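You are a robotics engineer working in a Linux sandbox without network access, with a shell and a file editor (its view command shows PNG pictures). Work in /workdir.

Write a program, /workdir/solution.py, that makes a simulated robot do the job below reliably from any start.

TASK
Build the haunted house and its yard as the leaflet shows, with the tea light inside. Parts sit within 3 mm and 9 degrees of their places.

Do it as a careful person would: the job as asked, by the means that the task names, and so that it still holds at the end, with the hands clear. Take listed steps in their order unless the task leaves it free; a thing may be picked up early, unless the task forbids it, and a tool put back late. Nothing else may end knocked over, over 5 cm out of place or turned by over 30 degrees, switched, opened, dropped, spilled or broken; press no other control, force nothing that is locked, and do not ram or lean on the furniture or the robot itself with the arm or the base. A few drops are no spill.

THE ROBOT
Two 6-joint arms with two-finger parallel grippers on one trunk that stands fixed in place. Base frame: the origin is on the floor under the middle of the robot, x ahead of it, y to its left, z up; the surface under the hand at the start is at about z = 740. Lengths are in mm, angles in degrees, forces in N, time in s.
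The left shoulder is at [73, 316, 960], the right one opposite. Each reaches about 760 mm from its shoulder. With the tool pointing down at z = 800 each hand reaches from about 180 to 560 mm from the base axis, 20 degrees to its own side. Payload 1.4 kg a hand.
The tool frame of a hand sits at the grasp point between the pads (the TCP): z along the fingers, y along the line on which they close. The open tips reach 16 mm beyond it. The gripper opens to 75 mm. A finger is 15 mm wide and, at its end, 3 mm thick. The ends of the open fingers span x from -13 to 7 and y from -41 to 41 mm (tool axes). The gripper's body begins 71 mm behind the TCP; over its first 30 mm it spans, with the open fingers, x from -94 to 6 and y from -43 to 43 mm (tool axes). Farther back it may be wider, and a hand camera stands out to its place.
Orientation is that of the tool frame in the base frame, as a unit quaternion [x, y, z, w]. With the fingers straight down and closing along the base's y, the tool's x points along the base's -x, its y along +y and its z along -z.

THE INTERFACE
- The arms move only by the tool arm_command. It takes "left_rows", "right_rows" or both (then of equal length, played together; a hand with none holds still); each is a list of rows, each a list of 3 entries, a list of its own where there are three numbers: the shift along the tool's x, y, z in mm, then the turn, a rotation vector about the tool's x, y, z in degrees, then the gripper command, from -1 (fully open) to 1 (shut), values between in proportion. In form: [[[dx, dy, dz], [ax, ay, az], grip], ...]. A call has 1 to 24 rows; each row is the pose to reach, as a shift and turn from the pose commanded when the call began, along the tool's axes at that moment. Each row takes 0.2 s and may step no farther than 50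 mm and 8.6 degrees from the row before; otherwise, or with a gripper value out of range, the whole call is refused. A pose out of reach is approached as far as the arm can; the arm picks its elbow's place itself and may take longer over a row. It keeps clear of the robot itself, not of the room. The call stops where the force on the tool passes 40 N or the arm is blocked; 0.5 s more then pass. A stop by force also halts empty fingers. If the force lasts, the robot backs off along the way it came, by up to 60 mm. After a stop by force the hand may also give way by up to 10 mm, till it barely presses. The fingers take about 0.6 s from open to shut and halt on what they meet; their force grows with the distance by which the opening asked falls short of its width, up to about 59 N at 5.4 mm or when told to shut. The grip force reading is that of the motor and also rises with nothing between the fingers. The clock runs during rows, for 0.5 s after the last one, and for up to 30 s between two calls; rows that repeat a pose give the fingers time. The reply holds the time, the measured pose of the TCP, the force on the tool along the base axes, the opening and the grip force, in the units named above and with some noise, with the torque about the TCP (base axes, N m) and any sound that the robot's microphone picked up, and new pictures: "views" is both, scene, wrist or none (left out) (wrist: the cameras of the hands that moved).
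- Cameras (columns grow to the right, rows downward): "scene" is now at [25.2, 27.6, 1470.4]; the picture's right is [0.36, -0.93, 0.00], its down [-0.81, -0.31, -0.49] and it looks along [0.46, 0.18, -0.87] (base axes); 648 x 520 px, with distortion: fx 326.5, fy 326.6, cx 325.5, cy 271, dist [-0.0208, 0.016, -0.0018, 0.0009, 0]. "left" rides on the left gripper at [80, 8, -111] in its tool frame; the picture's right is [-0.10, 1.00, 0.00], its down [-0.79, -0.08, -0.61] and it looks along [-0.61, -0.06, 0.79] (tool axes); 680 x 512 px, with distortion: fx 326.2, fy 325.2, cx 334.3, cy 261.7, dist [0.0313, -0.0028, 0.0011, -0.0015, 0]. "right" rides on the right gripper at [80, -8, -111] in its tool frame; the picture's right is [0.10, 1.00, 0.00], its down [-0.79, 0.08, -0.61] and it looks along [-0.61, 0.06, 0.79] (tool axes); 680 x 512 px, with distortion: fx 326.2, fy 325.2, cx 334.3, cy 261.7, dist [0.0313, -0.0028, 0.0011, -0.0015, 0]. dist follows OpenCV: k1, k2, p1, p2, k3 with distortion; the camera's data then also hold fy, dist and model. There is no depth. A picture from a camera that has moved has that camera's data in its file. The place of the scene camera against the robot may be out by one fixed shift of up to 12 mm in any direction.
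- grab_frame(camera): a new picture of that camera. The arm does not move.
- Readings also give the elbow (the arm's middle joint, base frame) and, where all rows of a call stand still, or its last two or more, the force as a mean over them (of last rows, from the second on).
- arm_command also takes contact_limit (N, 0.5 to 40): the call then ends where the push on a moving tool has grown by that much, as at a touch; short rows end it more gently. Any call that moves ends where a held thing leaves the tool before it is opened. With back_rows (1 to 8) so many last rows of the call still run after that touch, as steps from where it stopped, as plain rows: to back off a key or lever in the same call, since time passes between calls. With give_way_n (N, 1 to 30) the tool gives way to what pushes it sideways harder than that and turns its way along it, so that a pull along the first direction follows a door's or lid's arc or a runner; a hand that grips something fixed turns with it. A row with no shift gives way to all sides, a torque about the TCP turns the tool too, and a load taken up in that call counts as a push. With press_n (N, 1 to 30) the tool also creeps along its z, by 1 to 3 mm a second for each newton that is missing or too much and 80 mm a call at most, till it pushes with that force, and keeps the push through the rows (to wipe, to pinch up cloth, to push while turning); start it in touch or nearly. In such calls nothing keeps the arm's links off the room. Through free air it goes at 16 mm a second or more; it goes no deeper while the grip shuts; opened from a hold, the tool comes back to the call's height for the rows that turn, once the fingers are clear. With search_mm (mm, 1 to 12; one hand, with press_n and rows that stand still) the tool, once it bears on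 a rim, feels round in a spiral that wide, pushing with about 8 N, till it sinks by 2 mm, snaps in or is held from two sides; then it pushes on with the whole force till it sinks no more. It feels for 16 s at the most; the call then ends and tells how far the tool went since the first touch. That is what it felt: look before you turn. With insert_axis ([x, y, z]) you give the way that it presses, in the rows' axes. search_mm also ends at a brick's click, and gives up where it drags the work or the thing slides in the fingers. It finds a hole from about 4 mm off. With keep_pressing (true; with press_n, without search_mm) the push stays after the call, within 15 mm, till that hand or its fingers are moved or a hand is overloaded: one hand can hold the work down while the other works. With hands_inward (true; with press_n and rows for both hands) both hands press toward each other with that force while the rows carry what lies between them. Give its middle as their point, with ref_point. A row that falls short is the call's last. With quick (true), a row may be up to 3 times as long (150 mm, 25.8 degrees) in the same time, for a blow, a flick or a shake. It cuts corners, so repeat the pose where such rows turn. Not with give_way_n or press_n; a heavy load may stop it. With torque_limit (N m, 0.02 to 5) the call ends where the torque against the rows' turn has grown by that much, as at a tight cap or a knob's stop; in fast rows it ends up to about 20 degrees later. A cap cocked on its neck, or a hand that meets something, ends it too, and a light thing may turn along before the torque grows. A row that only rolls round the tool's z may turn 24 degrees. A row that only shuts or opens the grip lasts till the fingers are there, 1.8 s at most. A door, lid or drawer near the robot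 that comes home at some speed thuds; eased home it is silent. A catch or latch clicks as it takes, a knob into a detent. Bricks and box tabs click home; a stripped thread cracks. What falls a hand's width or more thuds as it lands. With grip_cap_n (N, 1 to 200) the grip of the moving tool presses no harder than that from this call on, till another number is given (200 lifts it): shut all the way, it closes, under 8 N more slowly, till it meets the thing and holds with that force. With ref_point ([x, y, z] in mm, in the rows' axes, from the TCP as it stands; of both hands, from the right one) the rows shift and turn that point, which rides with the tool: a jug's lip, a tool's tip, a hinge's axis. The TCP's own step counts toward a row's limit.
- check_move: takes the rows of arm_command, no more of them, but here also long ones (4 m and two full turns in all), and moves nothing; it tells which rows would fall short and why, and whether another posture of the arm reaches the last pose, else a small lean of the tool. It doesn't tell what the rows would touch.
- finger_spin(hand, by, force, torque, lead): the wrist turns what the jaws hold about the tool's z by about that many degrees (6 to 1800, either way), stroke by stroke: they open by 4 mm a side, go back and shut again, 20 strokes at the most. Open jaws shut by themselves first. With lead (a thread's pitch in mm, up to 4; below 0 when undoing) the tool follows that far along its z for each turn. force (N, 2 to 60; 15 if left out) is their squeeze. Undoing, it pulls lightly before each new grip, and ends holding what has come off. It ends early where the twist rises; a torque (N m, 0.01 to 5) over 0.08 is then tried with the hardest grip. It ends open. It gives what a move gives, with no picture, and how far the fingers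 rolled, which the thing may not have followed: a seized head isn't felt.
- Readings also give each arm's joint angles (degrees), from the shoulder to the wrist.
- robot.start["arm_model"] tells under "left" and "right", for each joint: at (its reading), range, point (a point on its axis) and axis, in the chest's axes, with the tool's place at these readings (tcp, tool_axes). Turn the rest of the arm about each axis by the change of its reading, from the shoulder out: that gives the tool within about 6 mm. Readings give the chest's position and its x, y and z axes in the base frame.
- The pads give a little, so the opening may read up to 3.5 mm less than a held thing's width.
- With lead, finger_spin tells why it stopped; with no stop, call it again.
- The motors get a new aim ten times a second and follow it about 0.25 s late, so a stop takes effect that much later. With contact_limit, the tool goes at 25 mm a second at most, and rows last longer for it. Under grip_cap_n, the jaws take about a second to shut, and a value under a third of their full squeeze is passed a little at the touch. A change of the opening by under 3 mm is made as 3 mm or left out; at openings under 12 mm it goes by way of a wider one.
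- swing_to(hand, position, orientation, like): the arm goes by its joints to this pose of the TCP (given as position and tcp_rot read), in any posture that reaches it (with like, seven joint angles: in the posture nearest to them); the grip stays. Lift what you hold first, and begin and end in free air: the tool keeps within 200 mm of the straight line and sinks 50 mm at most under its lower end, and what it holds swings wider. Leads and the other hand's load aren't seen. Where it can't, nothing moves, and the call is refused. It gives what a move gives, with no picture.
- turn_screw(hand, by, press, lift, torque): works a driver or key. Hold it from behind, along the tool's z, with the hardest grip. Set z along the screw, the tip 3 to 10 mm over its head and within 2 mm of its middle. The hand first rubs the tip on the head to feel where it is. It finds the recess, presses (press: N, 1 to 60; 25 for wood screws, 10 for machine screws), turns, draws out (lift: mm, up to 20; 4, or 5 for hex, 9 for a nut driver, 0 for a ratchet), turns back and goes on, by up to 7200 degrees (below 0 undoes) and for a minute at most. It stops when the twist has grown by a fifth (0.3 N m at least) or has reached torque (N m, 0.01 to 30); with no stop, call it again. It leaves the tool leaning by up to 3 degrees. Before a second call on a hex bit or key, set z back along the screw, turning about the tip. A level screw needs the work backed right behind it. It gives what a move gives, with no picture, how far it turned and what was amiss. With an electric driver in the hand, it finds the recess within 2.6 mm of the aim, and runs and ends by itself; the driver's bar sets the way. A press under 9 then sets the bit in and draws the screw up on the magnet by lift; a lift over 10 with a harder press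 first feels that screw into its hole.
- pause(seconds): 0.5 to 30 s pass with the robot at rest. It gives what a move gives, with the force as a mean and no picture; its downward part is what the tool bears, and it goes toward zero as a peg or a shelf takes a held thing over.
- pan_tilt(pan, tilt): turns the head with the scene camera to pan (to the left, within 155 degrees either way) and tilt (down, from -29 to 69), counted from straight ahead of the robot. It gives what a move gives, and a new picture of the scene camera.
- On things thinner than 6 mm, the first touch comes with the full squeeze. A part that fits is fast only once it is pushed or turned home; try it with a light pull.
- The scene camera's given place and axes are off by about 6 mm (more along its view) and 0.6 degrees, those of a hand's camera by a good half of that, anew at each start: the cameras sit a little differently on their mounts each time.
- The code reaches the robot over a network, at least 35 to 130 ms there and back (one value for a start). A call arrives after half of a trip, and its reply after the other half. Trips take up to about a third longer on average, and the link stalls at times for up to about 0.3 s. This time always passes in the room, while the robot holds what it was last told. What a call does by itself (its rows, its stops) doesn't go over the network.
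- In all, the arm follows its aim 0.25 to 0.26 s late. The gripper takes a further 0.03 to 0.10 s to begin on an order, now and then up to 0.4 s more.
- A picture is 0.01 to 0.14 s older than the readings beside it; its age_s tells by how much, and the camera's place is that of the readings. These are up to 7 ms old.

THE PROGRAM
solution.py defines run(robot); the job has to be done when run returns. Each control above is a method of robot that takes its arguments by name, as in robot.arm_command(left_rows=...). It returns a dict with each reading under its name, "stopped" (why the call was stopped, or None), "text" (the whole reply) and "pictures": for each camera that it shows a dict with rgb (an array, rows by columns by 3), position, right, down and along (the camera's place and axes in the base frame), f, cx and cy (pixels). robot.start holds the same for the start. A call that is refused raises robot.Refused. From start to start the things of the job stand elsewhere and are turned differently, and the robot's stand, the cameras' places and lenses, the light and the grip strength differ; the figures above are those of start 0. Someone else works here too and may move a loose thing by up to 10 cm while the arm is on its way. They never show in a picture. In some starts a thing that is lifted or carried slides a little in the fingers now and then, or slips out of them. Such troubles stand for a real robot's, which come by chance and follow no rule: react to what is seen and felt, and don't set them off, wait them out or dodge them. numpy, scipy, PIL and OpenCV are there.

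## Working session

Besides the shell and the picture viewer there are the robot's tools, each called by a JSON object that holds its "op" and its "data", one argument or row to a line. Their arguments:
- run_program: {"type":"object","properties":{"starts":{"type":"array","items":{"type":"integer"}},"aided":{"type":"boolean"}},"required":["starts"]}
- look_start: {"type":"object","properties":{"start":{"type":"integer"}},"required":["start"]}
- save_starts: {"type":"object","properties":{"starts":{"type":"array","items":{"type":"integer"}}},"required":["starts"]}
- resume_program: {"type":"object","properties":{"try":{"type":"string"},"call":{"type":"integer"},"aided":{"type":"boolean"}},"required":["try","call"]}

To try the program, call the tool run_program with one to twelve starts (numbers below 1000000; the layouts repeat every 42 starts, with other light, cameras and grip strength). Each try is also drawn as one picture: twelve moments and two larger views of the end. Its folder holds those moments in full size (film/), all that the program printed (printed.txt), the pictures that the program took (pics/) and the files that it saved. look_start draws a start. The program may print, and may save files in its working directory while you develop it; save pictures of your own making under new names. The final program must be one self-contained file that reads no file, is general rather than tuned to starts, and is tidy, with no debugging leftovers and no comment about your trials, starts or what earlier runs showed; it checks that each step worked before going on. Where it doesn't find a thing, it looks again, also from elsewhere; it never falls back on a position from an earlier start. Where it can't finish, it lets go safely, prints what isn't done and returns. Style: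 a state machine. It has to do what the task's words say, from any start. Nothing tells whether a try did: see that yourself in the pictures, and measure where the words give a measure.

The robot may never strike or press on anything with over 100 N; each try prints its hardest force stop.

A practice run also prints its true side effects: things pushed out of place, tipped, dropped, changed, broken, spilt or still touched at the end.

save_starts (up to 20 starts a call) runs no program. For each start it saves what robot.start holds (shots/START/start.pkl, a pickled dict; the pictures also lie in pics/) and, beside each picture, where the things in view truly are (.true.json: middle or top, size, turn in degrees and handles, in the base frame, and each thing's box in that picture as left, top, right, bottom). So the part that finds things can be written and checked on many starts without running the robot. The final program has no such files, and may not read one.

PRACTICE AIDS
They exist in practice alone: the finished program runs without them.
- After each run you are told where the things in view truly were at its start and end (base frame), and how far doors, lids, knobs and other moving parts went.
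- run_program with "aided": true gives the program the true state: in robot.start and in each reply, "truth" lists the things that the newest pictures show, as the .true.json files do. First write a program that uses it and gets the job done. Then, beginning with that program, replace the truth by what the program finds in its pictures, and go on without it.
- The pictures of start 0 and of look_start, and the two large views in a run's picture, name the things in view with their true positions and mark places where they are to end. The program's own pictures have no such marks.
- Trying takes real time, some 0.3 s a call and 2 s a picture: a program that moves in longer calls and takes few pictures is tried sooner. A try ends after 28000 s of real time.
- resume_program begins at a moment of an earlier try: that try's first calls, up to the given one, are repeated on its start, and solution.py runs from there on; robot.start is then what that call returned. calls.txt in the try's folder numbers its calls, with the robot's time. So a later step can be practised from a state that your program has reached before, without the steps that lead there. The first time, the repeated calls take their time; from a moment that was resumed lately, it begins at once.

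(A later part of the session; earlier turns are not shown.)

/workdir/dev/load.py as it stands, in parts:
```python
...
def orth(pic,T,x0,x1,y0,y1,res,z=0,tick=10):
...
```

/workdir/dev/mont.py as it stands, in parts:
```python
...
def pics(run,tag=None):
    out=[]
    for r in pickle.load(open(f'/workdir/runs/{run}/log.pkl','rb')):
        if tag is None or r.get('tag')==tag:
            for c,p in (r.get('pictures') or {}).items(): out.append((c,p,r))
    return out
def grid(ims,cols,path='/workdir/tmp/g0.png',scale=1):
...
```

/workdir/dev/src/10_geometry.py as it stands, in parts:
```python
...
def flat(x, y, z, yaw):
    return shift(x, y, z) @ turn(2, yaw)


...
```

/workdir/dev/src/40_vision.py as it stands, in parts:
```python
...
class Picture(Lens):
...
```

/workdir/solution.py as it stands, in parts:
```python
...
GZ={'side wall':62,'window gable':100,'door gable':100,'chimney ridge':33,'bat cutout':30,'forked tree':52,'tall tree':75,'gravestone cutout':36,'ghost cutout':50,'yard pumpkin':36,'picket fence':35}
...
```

```bash
cd /workdir/dev; cat load.py mont.py arm0.py t_cal.py; cat ../solution.py
```

```text
import glob, sys
for _f in sorted(glob.glob('/workdir/dev/src/*.py')): exec(compile(open(_f).read(),_f,'exec'))
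np.set_printoptions(precision=2,suppress=True,linewidth=170)
from mont import *
def draw(pic,T,edges,im=None,k=2,col=(0,255,0)):
    if im is None: im=cv2.resize(np.uint8(np.clip(pic.rgb,0,255)),None,fx=k,fy=k,interpolation=cv2.INTER_CUBIC)
    px=pic.project(apply(T,edges.points))
    for (u,v),kn in zip(px,edges.known):
        u,v=int(round((u+.5)*k-.5)),int(round((v+.5)*k-.5))
        if 0<=u<im.shape[1]-1 and 0<=v<im.shape[0]-1: im[v:v+2,u:u+2]=col if kn else (0,200,255)
    return im
def orth(pic,T,x0,x1,y0,y1,res,z=0,tick=10):
    X,Y=np.meshgrid(np.arange(x0,x1+1e-6,res),np.arange(y1,y0-1e-6,-res))
    uv=pic.project(apply(T,np.c_[X.ravel(),Y.ravel(),np.full(X.size,z)])).reshape(X.shape+(2,)).astype(np.float32)
    im=np.uint8(np.clip(cv2.remap(pic.rgb,uv[...,0],uv[...,1],cv2.INTER_CUBIC),0,255))
    if tick:
        for x in range(int(np.ceil(x0/tick))*tick,int(x1)+1,tick): im[::5,min(int(round((x-x0)/res)),im.shape[1]-1)]=(255,0,0) if x==0 else (0,160,255)
        for y in range(int(np.ceil(y0/tick))*tick,int(y1)+1,tick): im[min(int(round((y1-y)/res)),im.shape[0]-1),::5]=(255,0,0) if y==0 else (0,160,255)
    return im
import pickle, numpy as np, sys
from PIL import Image
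def pics(run,tag=None):
    out=[]
    for r in pickle.load(open(f'/workdir/runs/{run}/log.pkl','rb')):
        if tag is None or r.get('tag')==tag:
            for c,p in (r.get('pictures') or {}).items(): out.append((c,p,r))
    return out
def grid(ims,cols,path='/workdir/tmp/g0.png',scale=1):
    h=max(i.shape[0] for i in ims); w=max(i.shape[1] for i in ims); rows=-(-len(ims)//cols)
    g=np.zeros((rows*h,cols*w,3),np.uint8)
    for k,i in enumerate(ims):
        if i.ndim==2: i=np.dstack([i]*3)
        g[k//cols*h:k//cols*h+i.shape[0],k%cols*w:k%cols*w+i.shape[1]]=i
    im=Image.fromarray(g)
    if scale!=1: im=im.resize((int(im.width*scale),int(im.height*scale)),Image.LANCZOS)
    im.save(path)
import sys, pickle
sys.path.insert(0,'/workdir/dev')
from kin import *
np.set_printoptions(precision=2,suppress=True,linewidth=170)
DOWN=np.diag([-1.,1,-1])
def ori(yaw=0,pitch=0,roll=0): return rot(2,yaw)@rot(1,-pitch)@rot(0,roll)@DOWN
inv=np.linalg.inv
def rv(R): return Rot.from_matrix(R).as_rotvec(degrees=True)
def ok(h,T,m=2):
    q=ik(h,T)
    return q is not None and (q>LIM[:,0]+m).all() and (q<LIM[:,1]-m).all() and q[2]>20
class Rig:
    def __init__(s,robot):
        s.robot=robot; s.r=robot.start; s.log=[]
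        s.cmd={h:reading(s.r,h) for h in SIDE}; s.grip={h:-1 for h in SIDE}
    def T(s,h): return reading(s.r,h)
    def rows(s,h,Ts,grip=None,tag=None,**kw):
        if grip is not None: s.grip[h]=grip
        C=inv(s.cmd[h]); rows=[]
        for T in Ts:
            D=C@T; rows.append([[float(v) for v in D[:3,3]],[float(v) for v in rv(D[:3,:3])],float(s.grip[h])])
        s.r=s.robot.arm_command(**{h+'_rows':rows},**kw)
        s.cmd[h]=Ts[-1].copy()
        if s.r['stopped']: print('STOP',s.r['stopped']); s.cmd[h]=s.T(h)
        for k in s.r:
            if 'reach' in k: print(k,s.r[k]); s.cmd[h]=s.T(h)
        s.r['cmd']={k:v.copy() for k,v in s.cmd.items()}; s.r['tag']=tag; s.r['hand']=h
        s.log.append(s.r)
        return s.r
    def path(s,h,T,joint):
        A=s.cmd[h]; qa,qb=ik(h,A),ik(h,T)
        for n in range(1,200):
            if joint and qa is not None: P=[fk(h,qa+(qb-qa)*k/n) for k in range(1,n+1)]
            else:
                w=Rot.from_matrix(A[:3,:3].T@T[:3,:3]).as_rotvec()
                P=[pose(A[:3,3]+(T[:3,3]-A[:3,3])*k/n,A[:3,:3]@Rot.from_rotvec(w*k/n).as_matrix()) for k in range(1,n+1)]
            Q=[A]+P
            if all(np.linalg.norm(a[:3,3]-b[:3,3])<40 and np.linalg.norm(rv(a[:3,:3].T@b[:3,:3]))<7 for a,b in zip(Q,P)): return P
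    def go(s,h,T,grip=None,joint=True,hold=1,tag=None,**kw):
        if not ok(h,T): print('unreachable',h,T[:3,3],ik(h,T)); return None
        P=s.path(h,T,joint); P+=[P[-1]]*hold
        while len(P)>20:
            s.rows(h,P[:14],grip); P=P[14:]
        return s.rows(h,P,grip,tag=tag,**kw)
    def shot(s,cam,tag=None):
        r=s.robot.grab_frame(camera=cam); r['tag']=tag; r['hand']=cam; s.log.append(r); return r
    def err(s,h):
        T=s.T(h); C=s.cmd[h]; return T[:3,3]-C[:3,3],rv(T[:3,:3]@C[:3,:3].T)
    def save(s): pickle.dump(s.log,open('log.pkl','wb'))
def aim(h,target,dist,yaw,pitch,off=15,roll=0):
    """tool pose whose camera sees target at dist, off degrees from the tool's z"""
    R=ori(yaw,pitch,roll); d=np.array([-math.sin(math.radians(off)),0,math.cos(math.radians(off))])
    cam=np.array([80,8*SIDE[h],-111.])
    return pose(np.array(target,float)-R@(cam+d*dist),R)
from load import *
import time, pickle
def seen(B,pic,name,edges):
    cam=B.camera(pic); T=inv(cam)@B.pose(name)
    edges=edges[pic.shows(pic.project(apply(T,edges.points)))]
    P=apply(inv(B.pose(pic.camera))@B.pose(name),edges.points); eye=B.mount(pic.camera)[:3,3]; w=B.arms[pic.camera].opening/2
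    pt=pic.project(apply(inv(B.mount(pic.camera)),[(0,0,20)]))[0]
    return edges[pic.project(apply(T,edges.points))[:,1]<pt[1]-20]
def calib(run,b,show=True):
    B=Belief(); rng=np.random.default_rng(0)
    B.put('base',None,flat(b[0],b[1],752,b[2]),[.3,.3,.1,.05,.05,.3],SHAPES['base'])
    out=[]; E=[]; nf={'left':0,'right':0}
    for r in pickle.load(open(f'../runs/{run}/log.pkl','rb')):
        B.read(r)
        for c,p in (r.get('pictures') or {}).items():
            pic=Picture(c,p)
            if r['tag']=='cal':
                t=time.time()
                if nf[c]<2:
                    nf[c]+=1; rel=lambda x:inv(B.mount(c,x)); T,H,S=B.predict(rel); e=finger_edges(B.arms[c].opening)
                    f=fine_fit(pic,e,T,S,coarse_fit(pic,e,T,S,rng)); B.learn(rel,H,S,f.pose,f.covariance)
                    if show: print(' fingers',c,round(f.share,2),B.x[B.blocks[c,'mount']])
                rel=lambda x:inv(B.camera(pic,x))@B.pose('base',x); T,H,S=B.predict(rel)
                e=seen(B,pic,'base',facing_edges(SHAPES['base'],inv(T)[:3,3]))
                if len(e)<50: continue
                f=fine_fit(pic,e,T,S,coarse_fit(pic,e,T,S,rng)); B.learn(rel,H,S,f.pose,f.covariance)
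                E.append(np.r_[untwist(inv(T)@f.pose),f.share,f.amount,f.surprise,time.time()-t])
            else: out.append((r['tag'],pic,B.camera(pic),B.pose(c),r))
    E=np.array(E)
    if show:
        print(E[:3]); print('late rms',np.sqrt((np.r_[E[8:20],E[30:]]**2).mean(0)),'min share',np.sort(E[:,6])[:4])
        for h in SIDE: print(h,{k:B.x[B.blocks[h,k]] for k in ('stand','zero','sag','mount')})
    return out
if __name__=='__main__':
    O={}
    for run,b in (('008_start4',(425,60,-90)),('008_start6',(425,60,-90)),('008_start13',(383,63,-87))):
        O[run]=[(t,{**r['pictures'][p.camera]},p.camera,C,T,r['truth']) for t,p,C,T,r in calib(run,b)]
    pickle.dump(O,open('posed.pkl','wb'))
import sys; sys.path.insert(0,'/workdir/dev')
from arm0 import *
def grip(w): return 1-2*w/75
GZ={'side wall':62,'window gable':100,'door gable':100,'chimney ridge':33,'bat cutout':30,'forked tree':52,'tall tree':75,'gravestone cutout':36,'ghost cutout':50,'yard pumpkin':36,'picket fence':35}
def run(robot):
    g=Rig(robot)
    th=robot.start['truth']; B=np.array(th[0]['centre'],float); B[2]=752
    key=int(th[4]['centre'][1])
    g.go('right',pose((300,-300,950),ori(0,10)))
    g.go('left',pose((300,300,950),ori(0,10)))
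    h='left'
    T0=pose(B+(0,40,70),ori(-60))
    g.go(h,T0,hold=3,views='wrist',tag='step')
    for ax in range(3):
        for d in (1,2,3,4,5,6,5,4,3,2,1,0):
            T=T0.copy(); T[ax,3]+=d
            g.rows(h,[T],views='wrist',tag='step')
    g.go(h,pose((300,300,950),ori(0,10)))
    jobs={404:[('left','door gable',(-55,55)),('left','tall tree',(55,60)),('left','bat cutout',(-50,-60)),('right','picket fence',(50,-55))],
          416:[('left','window gable',(-50,-45)),('left','forked tree',(55,40))],
          406:[('left','side wall',(-50,55)),('left','chimney ridge',(0,-55)),('right','yard pumpkin',(60,45))]}[key]
    for h,n,xy in jobs:
        s=SIDE[h]
        t=[t for t in th if t['name']==n][0]
        c=np.array(t['centre']); c[2]=744+GZ[n]
        for yaw in (t['yaw']+(0 if s>0 else 180),t['yaw']+(180 if s>0 else 0)):
            T=pose(c,ori(yaw)); U=pose(np.r_[c[:2],900],ori(yaw))
            if ok(h,T) and ok(h,U): break
        else: print('no grasp',n); continue
        g.go(h,U,grip=grip(40),views='wrist',tag='over '+n)
        g.go(h,T,joint=False,views='wrist',tag='open '+n,hold=2)
        r=g.rows(h,[T,T],grip=1,views='wrist',tag='shut '+n)
        print(n,yaw,'w',r[h+'_grip_width'],r[h+'_gripper_force'],r[h+'_contact_force'],*g.err(h))
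        g.go(h,pose(c+(0,0,25),ori(yaw)),joint=False)
        g.go(h,U,joint=False,views='wrist',tag='up '+n)
        H=pose((c[0]-30,c[1],(880 if s>0 else 830)+GZ[n]),ori(yaw,0,25*np.sign(yaw)))
        if not ok(h,H): H=pose((c[0]-50,c[1],(880 if s>0 else 830)+GZ[n]),ori(yaw,0,-25*np.sign(yaw)))
        g.go(h,H,joint=False)
        R=ori(0,50)@rot(2,yaw*-1)
        foot=B+(xy[1]+t['size'][2]/2,-xy[0],0)
        S=pose(foot+(0,0,6)-R[:,2]*GZ[n],R)
        g.go(h,pose(np.r_[S[:2,3],H[2,3]-10],R))
        g.go(h,S,joint=False)
        g.rows(h,[g.cmd[h]]*3,grip=grip(40))
        g.go(h,g.cmd[h]@pose((0,0,-70)),joint=False)
        g.go(h,pose((300,300*s,950),ori(0,10)),grip=-1)
    for h in ('left',):
        for yaw,pitch,d,xy in ((-60,0,270,(0,0)),(30,0,280,(0,0)),(-90,0,240,(50,50)),(-90,0,240,(50,-50)),(-90,0,240,(-50,-50)),(-90,0,240,(-50,50))):
            g.go(h,aim(h,B+np.r_[xy,0],d,yaw,pitch),views='wrist',tag='flat')
        g.go(h,pose((300,300,950),ori(0,10)))
    h='right'
    c=np.array([325,-232,763.])
    for yaw,pitch,d in ((0,-10,190),(0,30,190),(80,0,190),(70,40,190),(-60,20,190)):
        g.go(h,aim(h,c,d,yaw,pitch),views='wrist',tag='roof')
    c=np.array([300,-320,763.])
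    for yaw,pitch,d in ((0,0,190),(70,50,220)):
        g.go(h,aim(h,c,d,yaw,pitch),views='wrist',tag='tea')
        print(g.r['truth'][-3:])
    g.save()
```

View /workdir/start0/pics/000_scene.png

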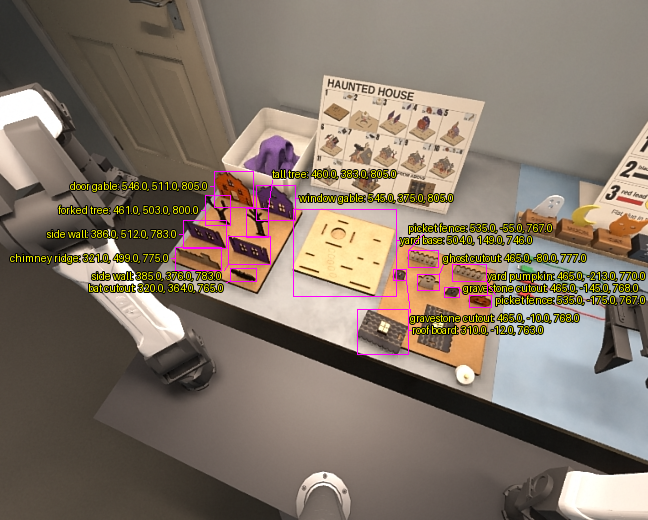

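```bash
cd /workdir/dev; python -c "
from load import *
import pickle,json
O=pickle.load(open('posed.pkl','rb'))
for run in O:
    print(run,[ (i,t,c) for i,(t,p,c,C,T,tr) in enumerate(O[run])])
t=json.load(open(glob.glob('/workdir/shots/4/pics/*scene.true.json')[0]))
print(json.dumps(t)[:5000])
"; ls /workdir/shots/4 /workdir/shots/4/pics /workdir/pics | head -40
```

```text
008_start4 [(0, 'over door gable', 'left'), (1, 'open door gable', 'left'), (2, 'shut door gable', 'left'), (3, 'up door gable', 'left'), (4, 'over tall tree', 'left'), (5, 'open tall tree', 'left'), (6, 'shut tall tree', 'left'), (7, 'up tall tree', 'left'), (8, 'over bat cutout', 'left'), (9, 'open bat cutout', 'left'), (10, 'shut bat cutout', 'left'), (11, 'up bat cutout', 'left'), (12, 'over picket fence', 'right'), (13, 'open picket fence', 'right'), (14, 'shut picket fence', 'right'), (15, 'up picket fence', 'right'), (16, 'flat', 'left'), (17, 'flat', 'left'), (18, 'flat', 'left'), (19, 'flat', 'left'), (20, 'flat', 'left'), (21, 'roof', 'right'), (22, 'roof', 'right'), (23, 'roof', 'right'), (24, 'roof', 'right'), (25, 'roof', 'right')]
008_start6 [(0, 'over window gable', 'left'), (1, 'open window gable', 'left'), (2, 'shut window gable', 'left'), (3, 'up window gable', 'left'), (4, 'over forked tree', 'left'), (5, 'open forked tree', 'left'), (6, 'shut forked tree', 'left'), (7, 'up forked tree', 'left'), (8, 'over ghost cutout', 'right'), (9, 'open ghost cutout', 'right'), (10, 'shut ghost cutout', 'right'), (11, 'up ghost cutout', 'right'), (12, 'over gravestone cutout', 'right'), (13, 'open gravestone cutout', 'right'), (14, 'shut gravestone cutout', 'right'), (15, 'up gravestone cutout', 'right'), (16, 'flat', 'left'), (17, 'flat', 'left'), (18, 'flat', 'left'), (19, 'flat', 'left'),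 (20, 'flat', 'left'), (21, 'roof', 'right'), (22, 'roof', 'right'), (23, 'roof', 'right'), (24, 'roof', 'right'), (25, 'roof', 'right')]
008_start13 [(0, 'over side wall', 'left'), (1, 'open side wall', 'left'), (2, 'shut side wall', 'left'), (3, 'up side wall', 'left'), (4, 'over chimney ridge', 'left'), (5, 'open chimney ridge', 'left'), (6, 'shut chimney ridge', 'left'), (7, 'up chimney ridge', 'left'), (8, 'over yard pumpkin', 'right'), (9, 'open yard pumpkin', 'right'), (10, 'shut yard pumpkin', 'right'), (11, 'up yard pumpkin', 'right'), (12, 'flat', 'left'), (13, 'flat', 'left'), (14, 'flat', 'left'), (15, 'flat', 'left'), (16, 'flat', 'left'), (17, 'flat', 'left'), (18, 'roof', 'right'), (19, 'roof', 'right'), (20, 'roof', 'right'), (21, 'roof', 'right'), (22, 'roof', 'right')]
{"time_s": 0.0, "things": [{"name": "yard base", "centre": [425.0, 60.0, 746.0], "size": [228.0, 220.0, 12.0], "yaw": -90.0, "tilt": 0, "foot_top_z": [740.0, 752.0], "box": [285, 220, 367, 293]}, {"name": "side wall", "centre": [318.0, 399.0, 783.0], "size": [108.0, 4.0, 78.0], "yaw": -88.0, "tilt": 0, "foot_top_z": [744.0, 822.0], "box": [185, 254, 231, 271]}, {"name": "side wall", "centre": [322.0, 263.0, 783.0], "size": [108.0, 4.0, 78.0], "yaw": -88.0, "tilt": 0, "foot_top_z": [744.0, 822.0], "box": [231, 260, 275, 276]}, {"name": "window gable", "centre": [481.0, 268.0, 805.0], "size": [108.0, 4.0, 123.0], "yaw": -88.0, "tilt": 0, "foot_top_z": [744.0, 867.0], "box": [252, 215, 285, 232]}, {"name": "door gable", "centre": [478.0, 404.0, 805.0], "size": [108.0, 4.0, 123.0], "yaw": -88.0, "tilt": 0, "foot_top_z": [744.0, 867.0], "box": [204, 201, 235, 226]}, {"name": "chimney ridge", "centre": [253.0, 384.0, 775.0], "size": [127.0, 4.0, 63.0], "yaw": -88.0, "tilt": 0, "foot_top_z": [744.0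, 807.0], "box": [185, 281, 232, 292]}, {"name": "bat cutout", "centre": [257.0, 249.0, 765.0], "size": [74.0, 4.0, 42.0], "yaw": -88.0, "tilt": 0, "foot_top_z": [744.0, 786.0], "box": [241, 288, 266, 295]}, {"name": "forked tree", "centre": [393.0, 393.0, 800.0], "size": [69.0, 4.0, 111.0], "yaw": -88.0, "tilt": 0, "foot_top_z": [744.0, 855.0], "box": [202, 227, 228, 248]}, {"name": "tall tree", "centre": [396.0, 273.0, 805.0], "size": [64.0, 4.0, 122.0], "yaw": -88.0, "tilt": 0, "foot_top_z": [744.0, 866.0], "box": [245, 233, 265, 253]}, {"name": "gravestone cutout", "centre": [395.0, -101.0, 768.0], "size": [27.0, 4.0, 48.0], "yaw": -87.0, "tilt": 0, "foot_top_z": [744.0, 792.0], "box": [376, 263, 387, 270]}, {"name": "gravestone cutout", "centre": [402.0, -236.0, 768.0], "size": [27.0, 4.0, 48.0], "yaw": -87.0, "tilt": 0, "foot_top_z": [744.0, 792.0], "box": [421, 267, 435, 274]}, {"name": "ghost cutout", "centre": [399.0, -171.0, 777.0], "size": [52.0, 4.0, 66.0], "yaw": -87.0, "tilt": 0, "foot_top_z": [744.0, 810.0], "box": [398, 263, 417, 273]}, {"name": "yard pumpkin", "centre": [406.0, -304.0, 770.0], "size": [50.0, 4.0, 52.0], "yaw": -87.0, "tilt": 0, "foot_top_z": [744.0, 796.0], "box": [442, 268, 461, 277]}, {"name": "picket fence", "centre": [467.0, -143.0, 767.0], "size": [73.0, 4.0, 47.0], "yaw": -87.0, "tilt": 0, "foot_top_z": [744.0, 791.0], "box": [384, 243, 410, 252]}, {"name": "picket fence", "centre": [474.0, -262.0, 767.0], "size": [73.0, 4.0, 47.0], "yaw": -87.0, "tilt": 0, "foot_top_z": [744.0, 791.0], "box": [423, 246, 452, 255]}, {"name": "roof board", "centre": [242.0, -114.0, 763.0], "size": [74.0, 104.0, 20.0], "yaw": -56.0, "tilt": 0, "foot_top_z": [753.0, 773.0], "box": [361, 298, 403, 339]}]}
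/workdir/pics:

/workdir/shots/4:
pics
start.pkl

/workdir/shots/4/pics:
000_left.json
000_left.png
000_left.true.json
000_right.json
000_right.png
000_right.true.json
000_scene.json
000_scene.png
000_scene.true.json
```

```bash
cd /workdir/dev; cat > m1.py <<'EOF'
from load import *
import pickle,json
O=pickle.load(open('posed.pkl','rb'))
def start_truth(k):
    return json.load(open(f'/workdir/shots/{k}/pics/000_scene.true.json'))['things']
def rackframe(k,left=True):
    t=start_truth(k)
    s=t[1:9] if left else t[9:15]
    c=np.mean([x['centre'][:2] for x in s],0)
    a,b=(s[1],s[0]) if left else (s[3],s[0])
    if left:
        d=np.array(s[3]['centre'][:2])+s[2]['centre'][:2]-np.array(s[0]['centre'][:2])-s[1]['centre'][:2]
        yaw=math.degrees(math.atan2(d[1],d[0]))-90
    else:
        d=np.array(s[3]['centre'][:2])-s[0]['centre'][:2]; yaw=math.degrees(math.atan2(d[1],d[0]))
    return flat(c[0],c[1],752,yaw)
if __name__=='__main__':
    ims=[]
    for run,k,ii in (('008_start4',4,(0,4,8,11)),('008_start13',13,(0,4))):
        F=rackframe(k)
        for i in ii:
            t,p,c,C,T,tr=O[run][i]; pic=Picture(c,p)
            ims.append(orth(pic,inv(C)@F,-160,160,-170,170,0.6,0,20))
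    grid(ims,3)
EOF
python m1.py
```

```text
(no output)
```

View /workdir/tmp/g0.png

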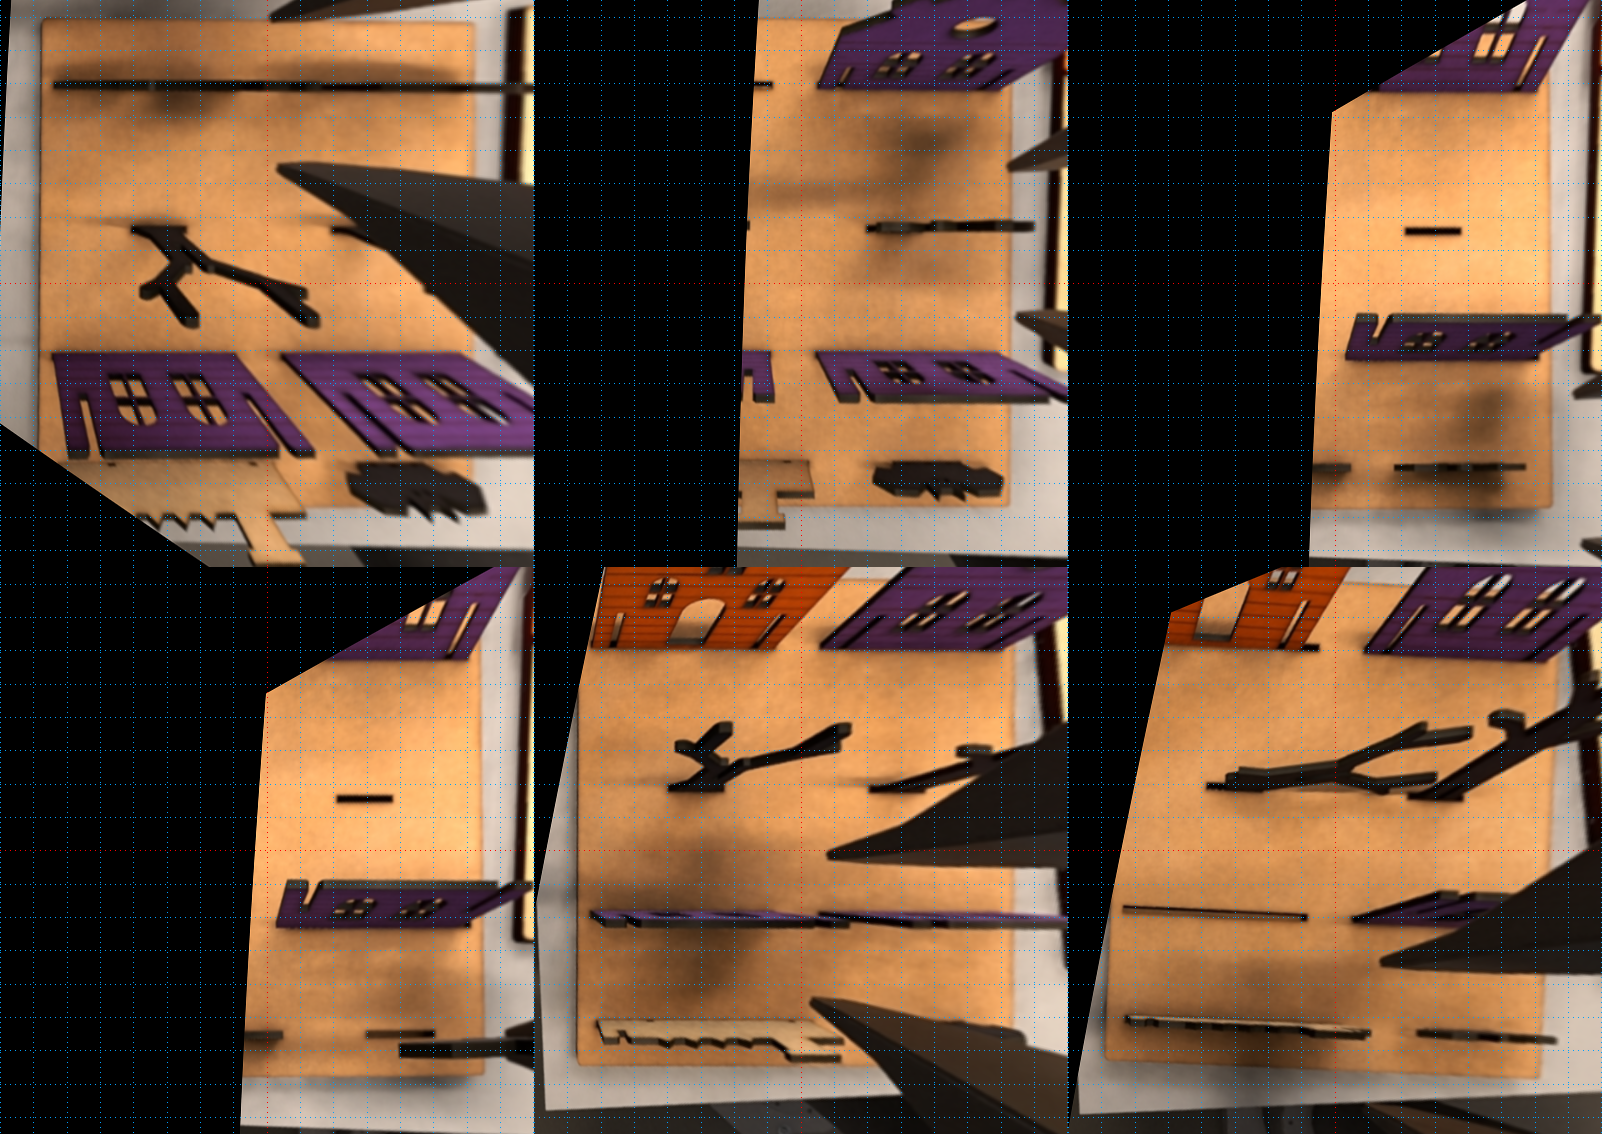

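```bash
cd /workdir/dev; cat > m2.py <<'EOF'
from m1 import *
ims=[]
for run,k,ii in (('008_start4',4,(12,15,22)),('008_start6',6,(8,15,22))):
    F=rackframe(k,False)
    for i in ii:
        t,p,c,C,T,tr=O[run][i]; pic=Picture(c,p)
        ims.append(orth(pic,inv(C)@F,-180,180,-240,120,0.7,0,20))
grid(ims,3)
for run in O:
    for t,p,c,C,T,tr in O[run][-3:-2]:
        print(run,[(x['name'],x['centre'],x['size'],x['yaw'],x['tilt']) for x in tr if x['name'] not in GZ] if (GZ:={'side wall':62,'window gable':100,'door gable':100,'chimney ridge':33,'bat cutout':30,'forked tree':52,'tall tree':75,'gravestone cutout':36,'ghost cutout':50,'yard pumpkin':36,'picket fence':35}) else 0)
EOF
python m2.py
```

```text
008_start4 [('yard base', [425.0, 60.0, 746.0], [228.0, 220.0, 12.0], -90.0, 0), ('roof board', [242.0, -114.0, 763.0], [74.0, 104.0, 20.0], -56.0, 0)]
008_start6 [('yard base', [425.0, 60.0, 746.0], [228.0, 220.0, 12.0], -90.0, 0), ('roof board', [353.0, -87.0, 763.0], [74.0, 104.0, 20.0], -169.0, 0)]
008_start13 [('yard base', [383.0, 63.0, 746.0], [228.0, 220.0, 12.0], -87.0, 0), ('roof board', [307.0, -137.0, 763.0], [74.0, 104.0, 20.0], -91.0, 0)]
```

View /workdir/tmp/g0.png

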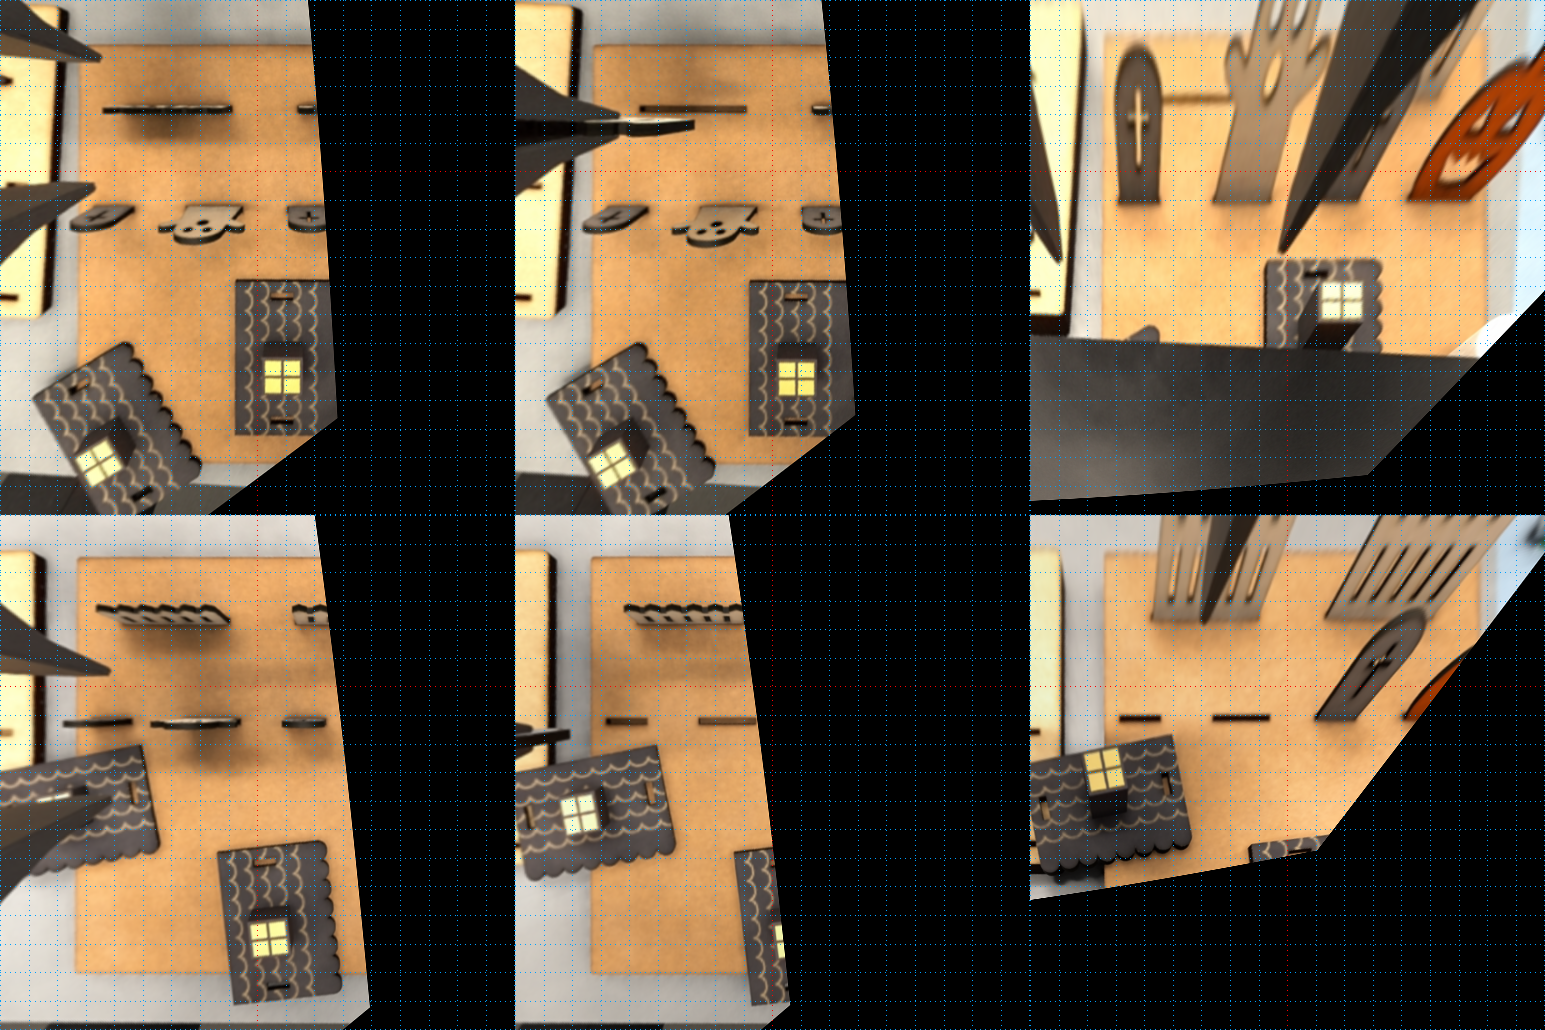

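```bash
cd /workdir/dev; cat > m3.py <<'EOF'
from m1 import *
ims=[]
for run,k,ii,F in (('008_start4',4,(12,21,23),flat(242,-114,757,-56)),('008_start6',6,(12,15,21),flat(353,-87,757,-169)),('008_start13',13,(8,18,20),flat(307,-137,757,-91))):
    for i in ii:
        t,p,c,C,T,tr=O[run][i]; pic=Picture(c,p)
        ims.append(orth(pic,inv(C)@F,-60,60,-65,65,0.25,0,10))
        print(run,i,(inv(F)@C)[:3,3])
grid(ims,3)
EOF
python m3.py
```

```text
008_start4 12 [224.93 135.43 253.5 ]
008_start4 21 [ -4.33  -4.88 192.56]
008_start4 23 [ 36.83 -29.92 191.07]
008_start6 12 [-55.46 117.03 256.59]
008_start6 15 [-55.25 117.19 251.4 ]
008_start6 21 [ 17.69   1.16 194.49]
008_start13 8 [252.36 102.9  254.5 ]
008_start13 18 [  1.13 -18.24 193.04]
008_start13 20 [ 48.68  -8.57 189.98]
```

View /workdir/tmp/g0.png

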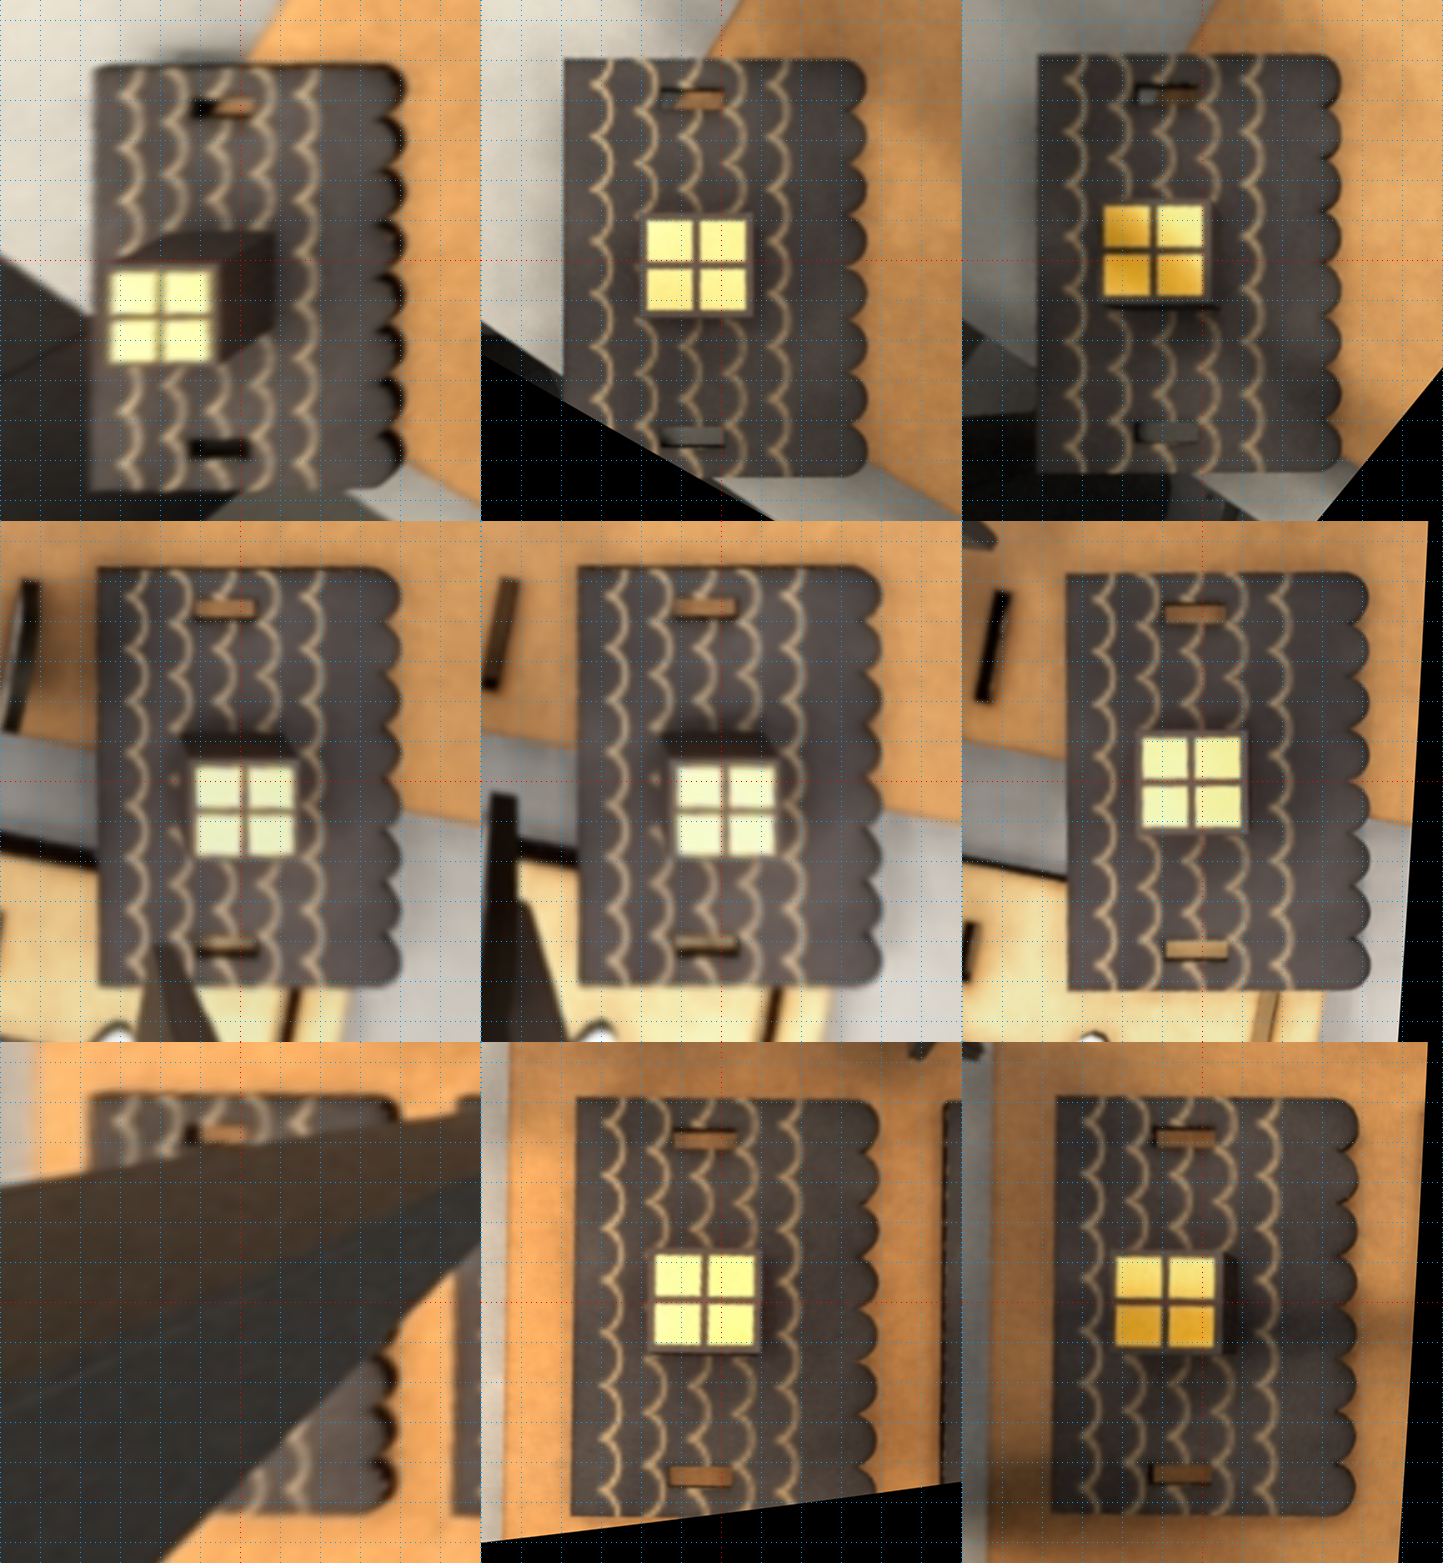

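```bash
cd /workdir/dev; cat > m4.py <<'EOF'
from load import *
ims=[]
for c,p,r in pics('009_start6','tea'):
    ims.append(p['rgb']); print([(x['name'],x['centre'],x['size'],x['tilt']) for x in r['truth']][-4:])
import pickle
O=pickle.load(open('posed.pkl','rb'))
for run,i in (('008_start4',24),('008_start13',21),('008_start13',19),('008_start4',22)):
    ims.append(O[run][i][1]['rgb'])
grid(ims,3,scale=0.8)
EOF
python m4.py
```

```text
[('yard pumpkin', [415.0, -313.0, 770.0], [50.0, 4.0, 52.0], 0), ('picket fence', [485.0, -275.0, 767.0], [73.0, 4.0, 47.0], 0), ('roof board', [353.0, -87.0, 763.0], [74.0, 104.0, 20.0], 0), ('roof board', [278.0, -227.0, 763.0], [74.0, 104.0, 20.0], 0)]
```

View /workdir/tmp/g0.png

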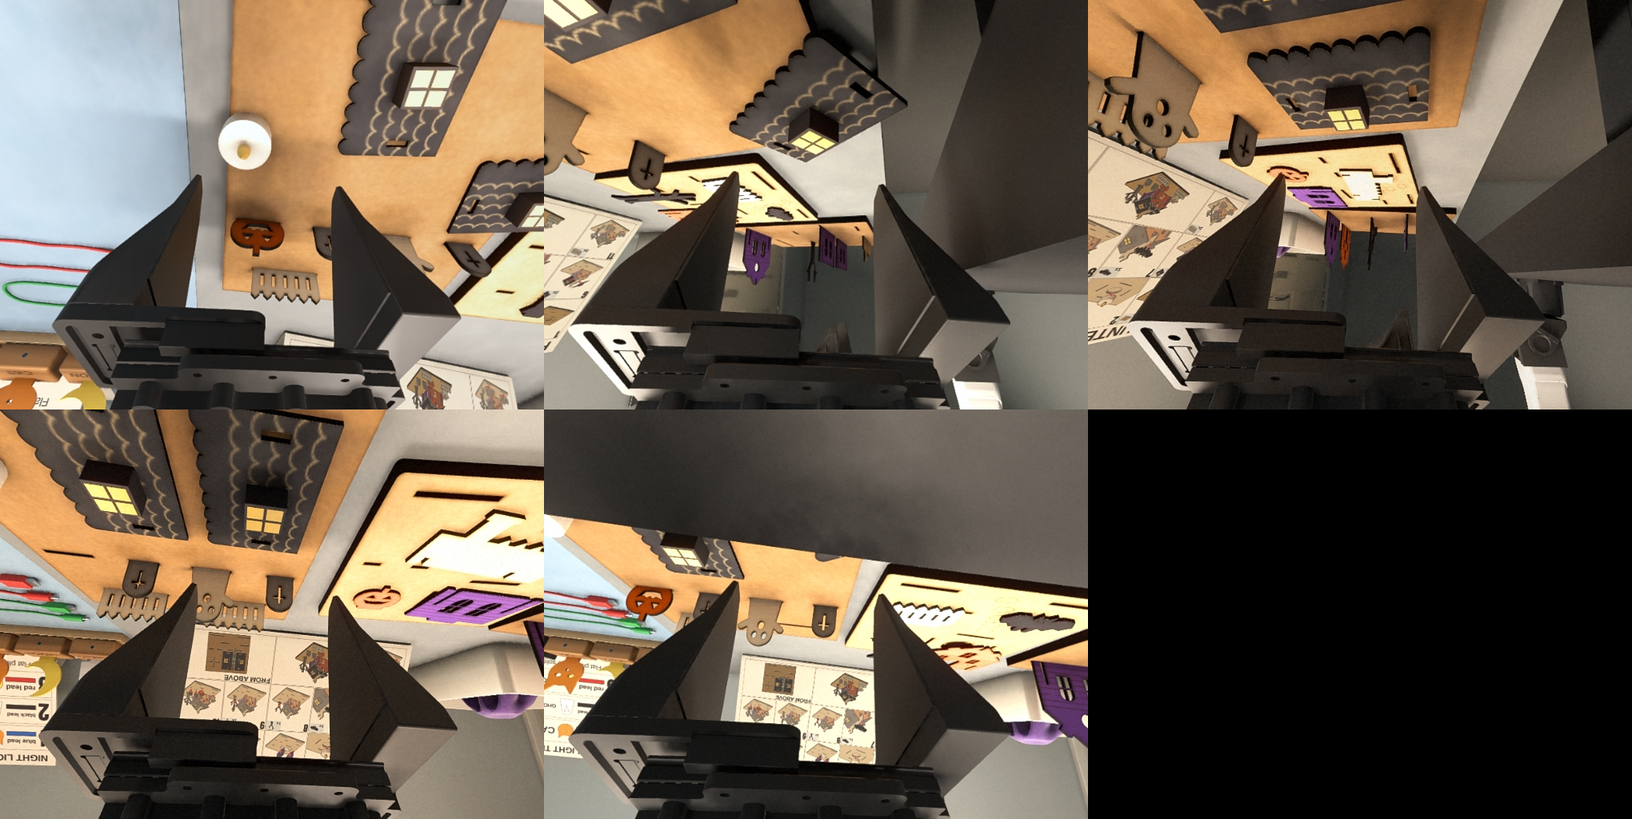

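```bash
cd /workdir; grep -l "tea" shots/*/pics/*.true.json | wc -l; python - <<'EOF'
import json,glob
seen={}
for k in range(42):
    for f in glob.glob(f'/workdir/shots/{k}/pics/*.true.json'):
        for t in json.load(open(f))['things']:
            seen.setdefault(t['name'],{}).setdefault(k,set()).add((tuple(t['centre']),tuple(t['size']),t['yaw'],t['tilt']))
for n in seen: print(n,len(seen[n]))
for n in seen:
    if 'tea' in n:
        for k,v in seen[n].items(): print(k,v)
for k,v in seen['roof board'].items(): print(k,[(a[0],a[2],a[3]) for a in v])
EOF
cat runs/009_start6/*.txt | head -60; ls runs/009_start6
```

```text
0
yard base 42
side wall 42
window gable 42
door gable 42
chimney ridge 42
bat cutout 42
forked tree 42
tall tree 42
gravestone cutout 42
ghost cutout 42
yard pumpkin 42
picket fence 42
roof board 42
0 [((310.0, -12.0, 763.0), 175.0, 0)]
1 [((262.0, -168.0, 763.0), -162.0, 0)]
2 [((341.0, -53.0, 763.0), -87.0, 0)]
3 [((417.0, -140.0, 763.0), -86.0, 0)]
4 [((242.0, -114.0, 763.0), -56.0, 0)]
5 [((422.0, -76.0, 763.0), -99.0, 0)]
6 [((353.0, -87.0, 763.0), -169.0, 0)]
7 [((294.0, -205.0, 763.0), -162.0, 0)]
8 [((387.0, -138.0, 763.0), -83.0, 0)]
9 [((316.0, -156.0, 763.0), 164.0, 0)]
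10 [((441.0, -66.0, 763.0), -105.0, 0)]
11 [((396.0, -122.0, 763.0), 61.0, 0)]
12 [((311.0, -90.0, 763.0), -41.0, 0)]
13 [((307.0, -137.0, 763.0), -91.0, 0)]
14 [((405.0, -195.0, 763.0), 154.0, 0)]
15 [((377.0, -90.0, 763.0), -165.0, 1)]
16 [((334.0, -94.0, 763.0), -114.0, 0)]
17 [((298.0, -137.0, 763.0), -89.0, 0)]
18 [((422.0, -192.0, 763.0), -89.0, 0)]
19 [((294.0, -28.0, 763.0), -1.0, 0)]
20 [((300.0, -144.0, 763.0), -13.0, 0)]
21 [((309.0, -25.0, 763.0), 170.0, 0)]
22 [((334.0, -11.0, 762.0), 177.0, 18)]
23 [((265.0, -135.0, 763.0), 141.0, 0)]
24 [((362.0, -68.0, 763.0), -110.0, 0)]
25 [((266.0, -210.0, 763.0), -56.0, 0)]
26 [((320.0, -198.0, 763.0), 91.0, 0)]
27 [((247.0, -98.0, 763.0), -33.0, 0)]
28 [((357.0, -172.0, 763.0), -80.0, 0)]
29 [((300.0, -100.0, 763.0), 100.0, 0)]
30 [((379.0, -53.0, 763.0), -138.0, 0)]
31 [((421.0, -200.0, 763.0), -50.0, 0)]
32 [((336.0, -53.0, 763.0), 5.0, 0)]
33 [((401.0, -176.0, 763.0), -96.0, 0)]
34 [((342.0, -138.0, 763.0), -90.0, 0)]
35 [((326.0, -203.0, 763.0), -91.0, 0)]
36 [((318.0, -35.0, 763.0), 157.0, 0)]
37 [((330.0, -21.0, 763.0), 79.0, 0)]
38 [((365.0, -190.0, 763.0), -90.0, 0)]
39 [((314.0, -151.0, 763.0), -138.0, 0)]
40 [((345.0, -176.0, 763.0), -56.0, 0)]
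41 [((411.0, -72.0, 763.0), 11.0, 0)]
1 2.2 s arm_command
2 3.8 s arm_command
3 6.8 s arm_command
4 7.6 s arm_command
5 8.4 s arm_command
6 9.2 s arm_command
7 10.0 s arm_command
8 10.8 s arm_command
9 11.6 s arm_command
10 12.4 s arm_command
11 13.2 s arm_command
12 14.1 s arm_command
13 14.9 s arm_command
14 15.7 s arm_command
15 16.5 s arm_command
16 17.3 s arm_command
17 18.1 s arm_command
18 18.9 s arm_command
19 19.7 s arm_command
20 20.5 s arm_command
21 21.3 s arm_command
22 22.1 s arm_command
23 22.9 s arm_command
24 23.7 s arm_command
25 24.5 s arm_command
26 25.3 s arm_command
27 26.1 s arm_command
28 26.9 s arm_command
29 27.7 s arm_command
30 28.5 s arm_command
31 29.3 s arm_command
32 30.1 s arm_command
33 30.9 s arm_command
34 31.7 s arm_command
35 32.5 s arm_command
36 33.3 s arm_command
37 34.1 s arm_command
38 34.9 s arm_command
39 35.7 s arm_command
40 38.3 s arm_command
41 41.7 s arm_command
42 43.1 s arm_command
43 44.3 s arm_command
44 45.3 s arm_command
45 46.3 s arm_command
46 47.9 s arm_command
47 49.7 s arm_command
48 51.3 s arm_command
49 52.7 s arm_command
50 53.9 s arm_command
51 57.7 s arm_command
52 61.1 s arm_command
53 62.7 s arm_command
54 63.9 s arm_command
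55 64.9 s arm_command
56 66.1 s arm_command
57 67.7 s arm_command
58 71.5 s arm_command
59 73.0 s arm_command
60 74.8 s arm_command
calls.txt
film
film.png
log.pkl
pics
printed.txt
solution.py
```

```bash
cd /workdir/dev; python - <<'EOF'
import pickle,glob
for f in glob.glob('../runs/*/log.pkl'):
    S=set()
    for r in pickle.load(open(f,'rb')):
        for t in r.get('truth',[]) or []:
            if 'tea' in t['name'] or 'rack' in t['name'] or 'bin' in t['name'] or 'leaf' in t['name']: S.add(str({k:v for k,v in t.items() if k!='box'}))
    print(f,S)
EOF
grep -il tea ../runs/*/*.txt; cat > m5.py <<'EOF'
from load import *
import pickle
ims=[]
for k in (4,0,14,22):
    s=pickle.load(open(f'../shots/{k}/start.pkl','rb'))
    ims.append(s['pictures']['scene']['rgb'])
grid(ims,2,scale=1.2)
EOF
python m5.py
```

```text
../runs/008_start6/log.pkl set()
../runs/008_start13/log.pkl set()
../runs/006_start0/log.pkl {"{'name': 'battery tea light', 'centre': [273.0, -210.0, 765.0], 'size': [38.0, 38.0, 37.0], 'yaw': 147.0, 'tilt': 28, 'foot_top_z': [736.0, 793.0]}"}
../runs/007_start4/log.pkl set()
../runs/006_start4/log.pkl set()
../runs/009_start6/log.pkl set()
../runs/005_start0/log.pkl set()
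../runs/008_start4/log.pkl set()
```

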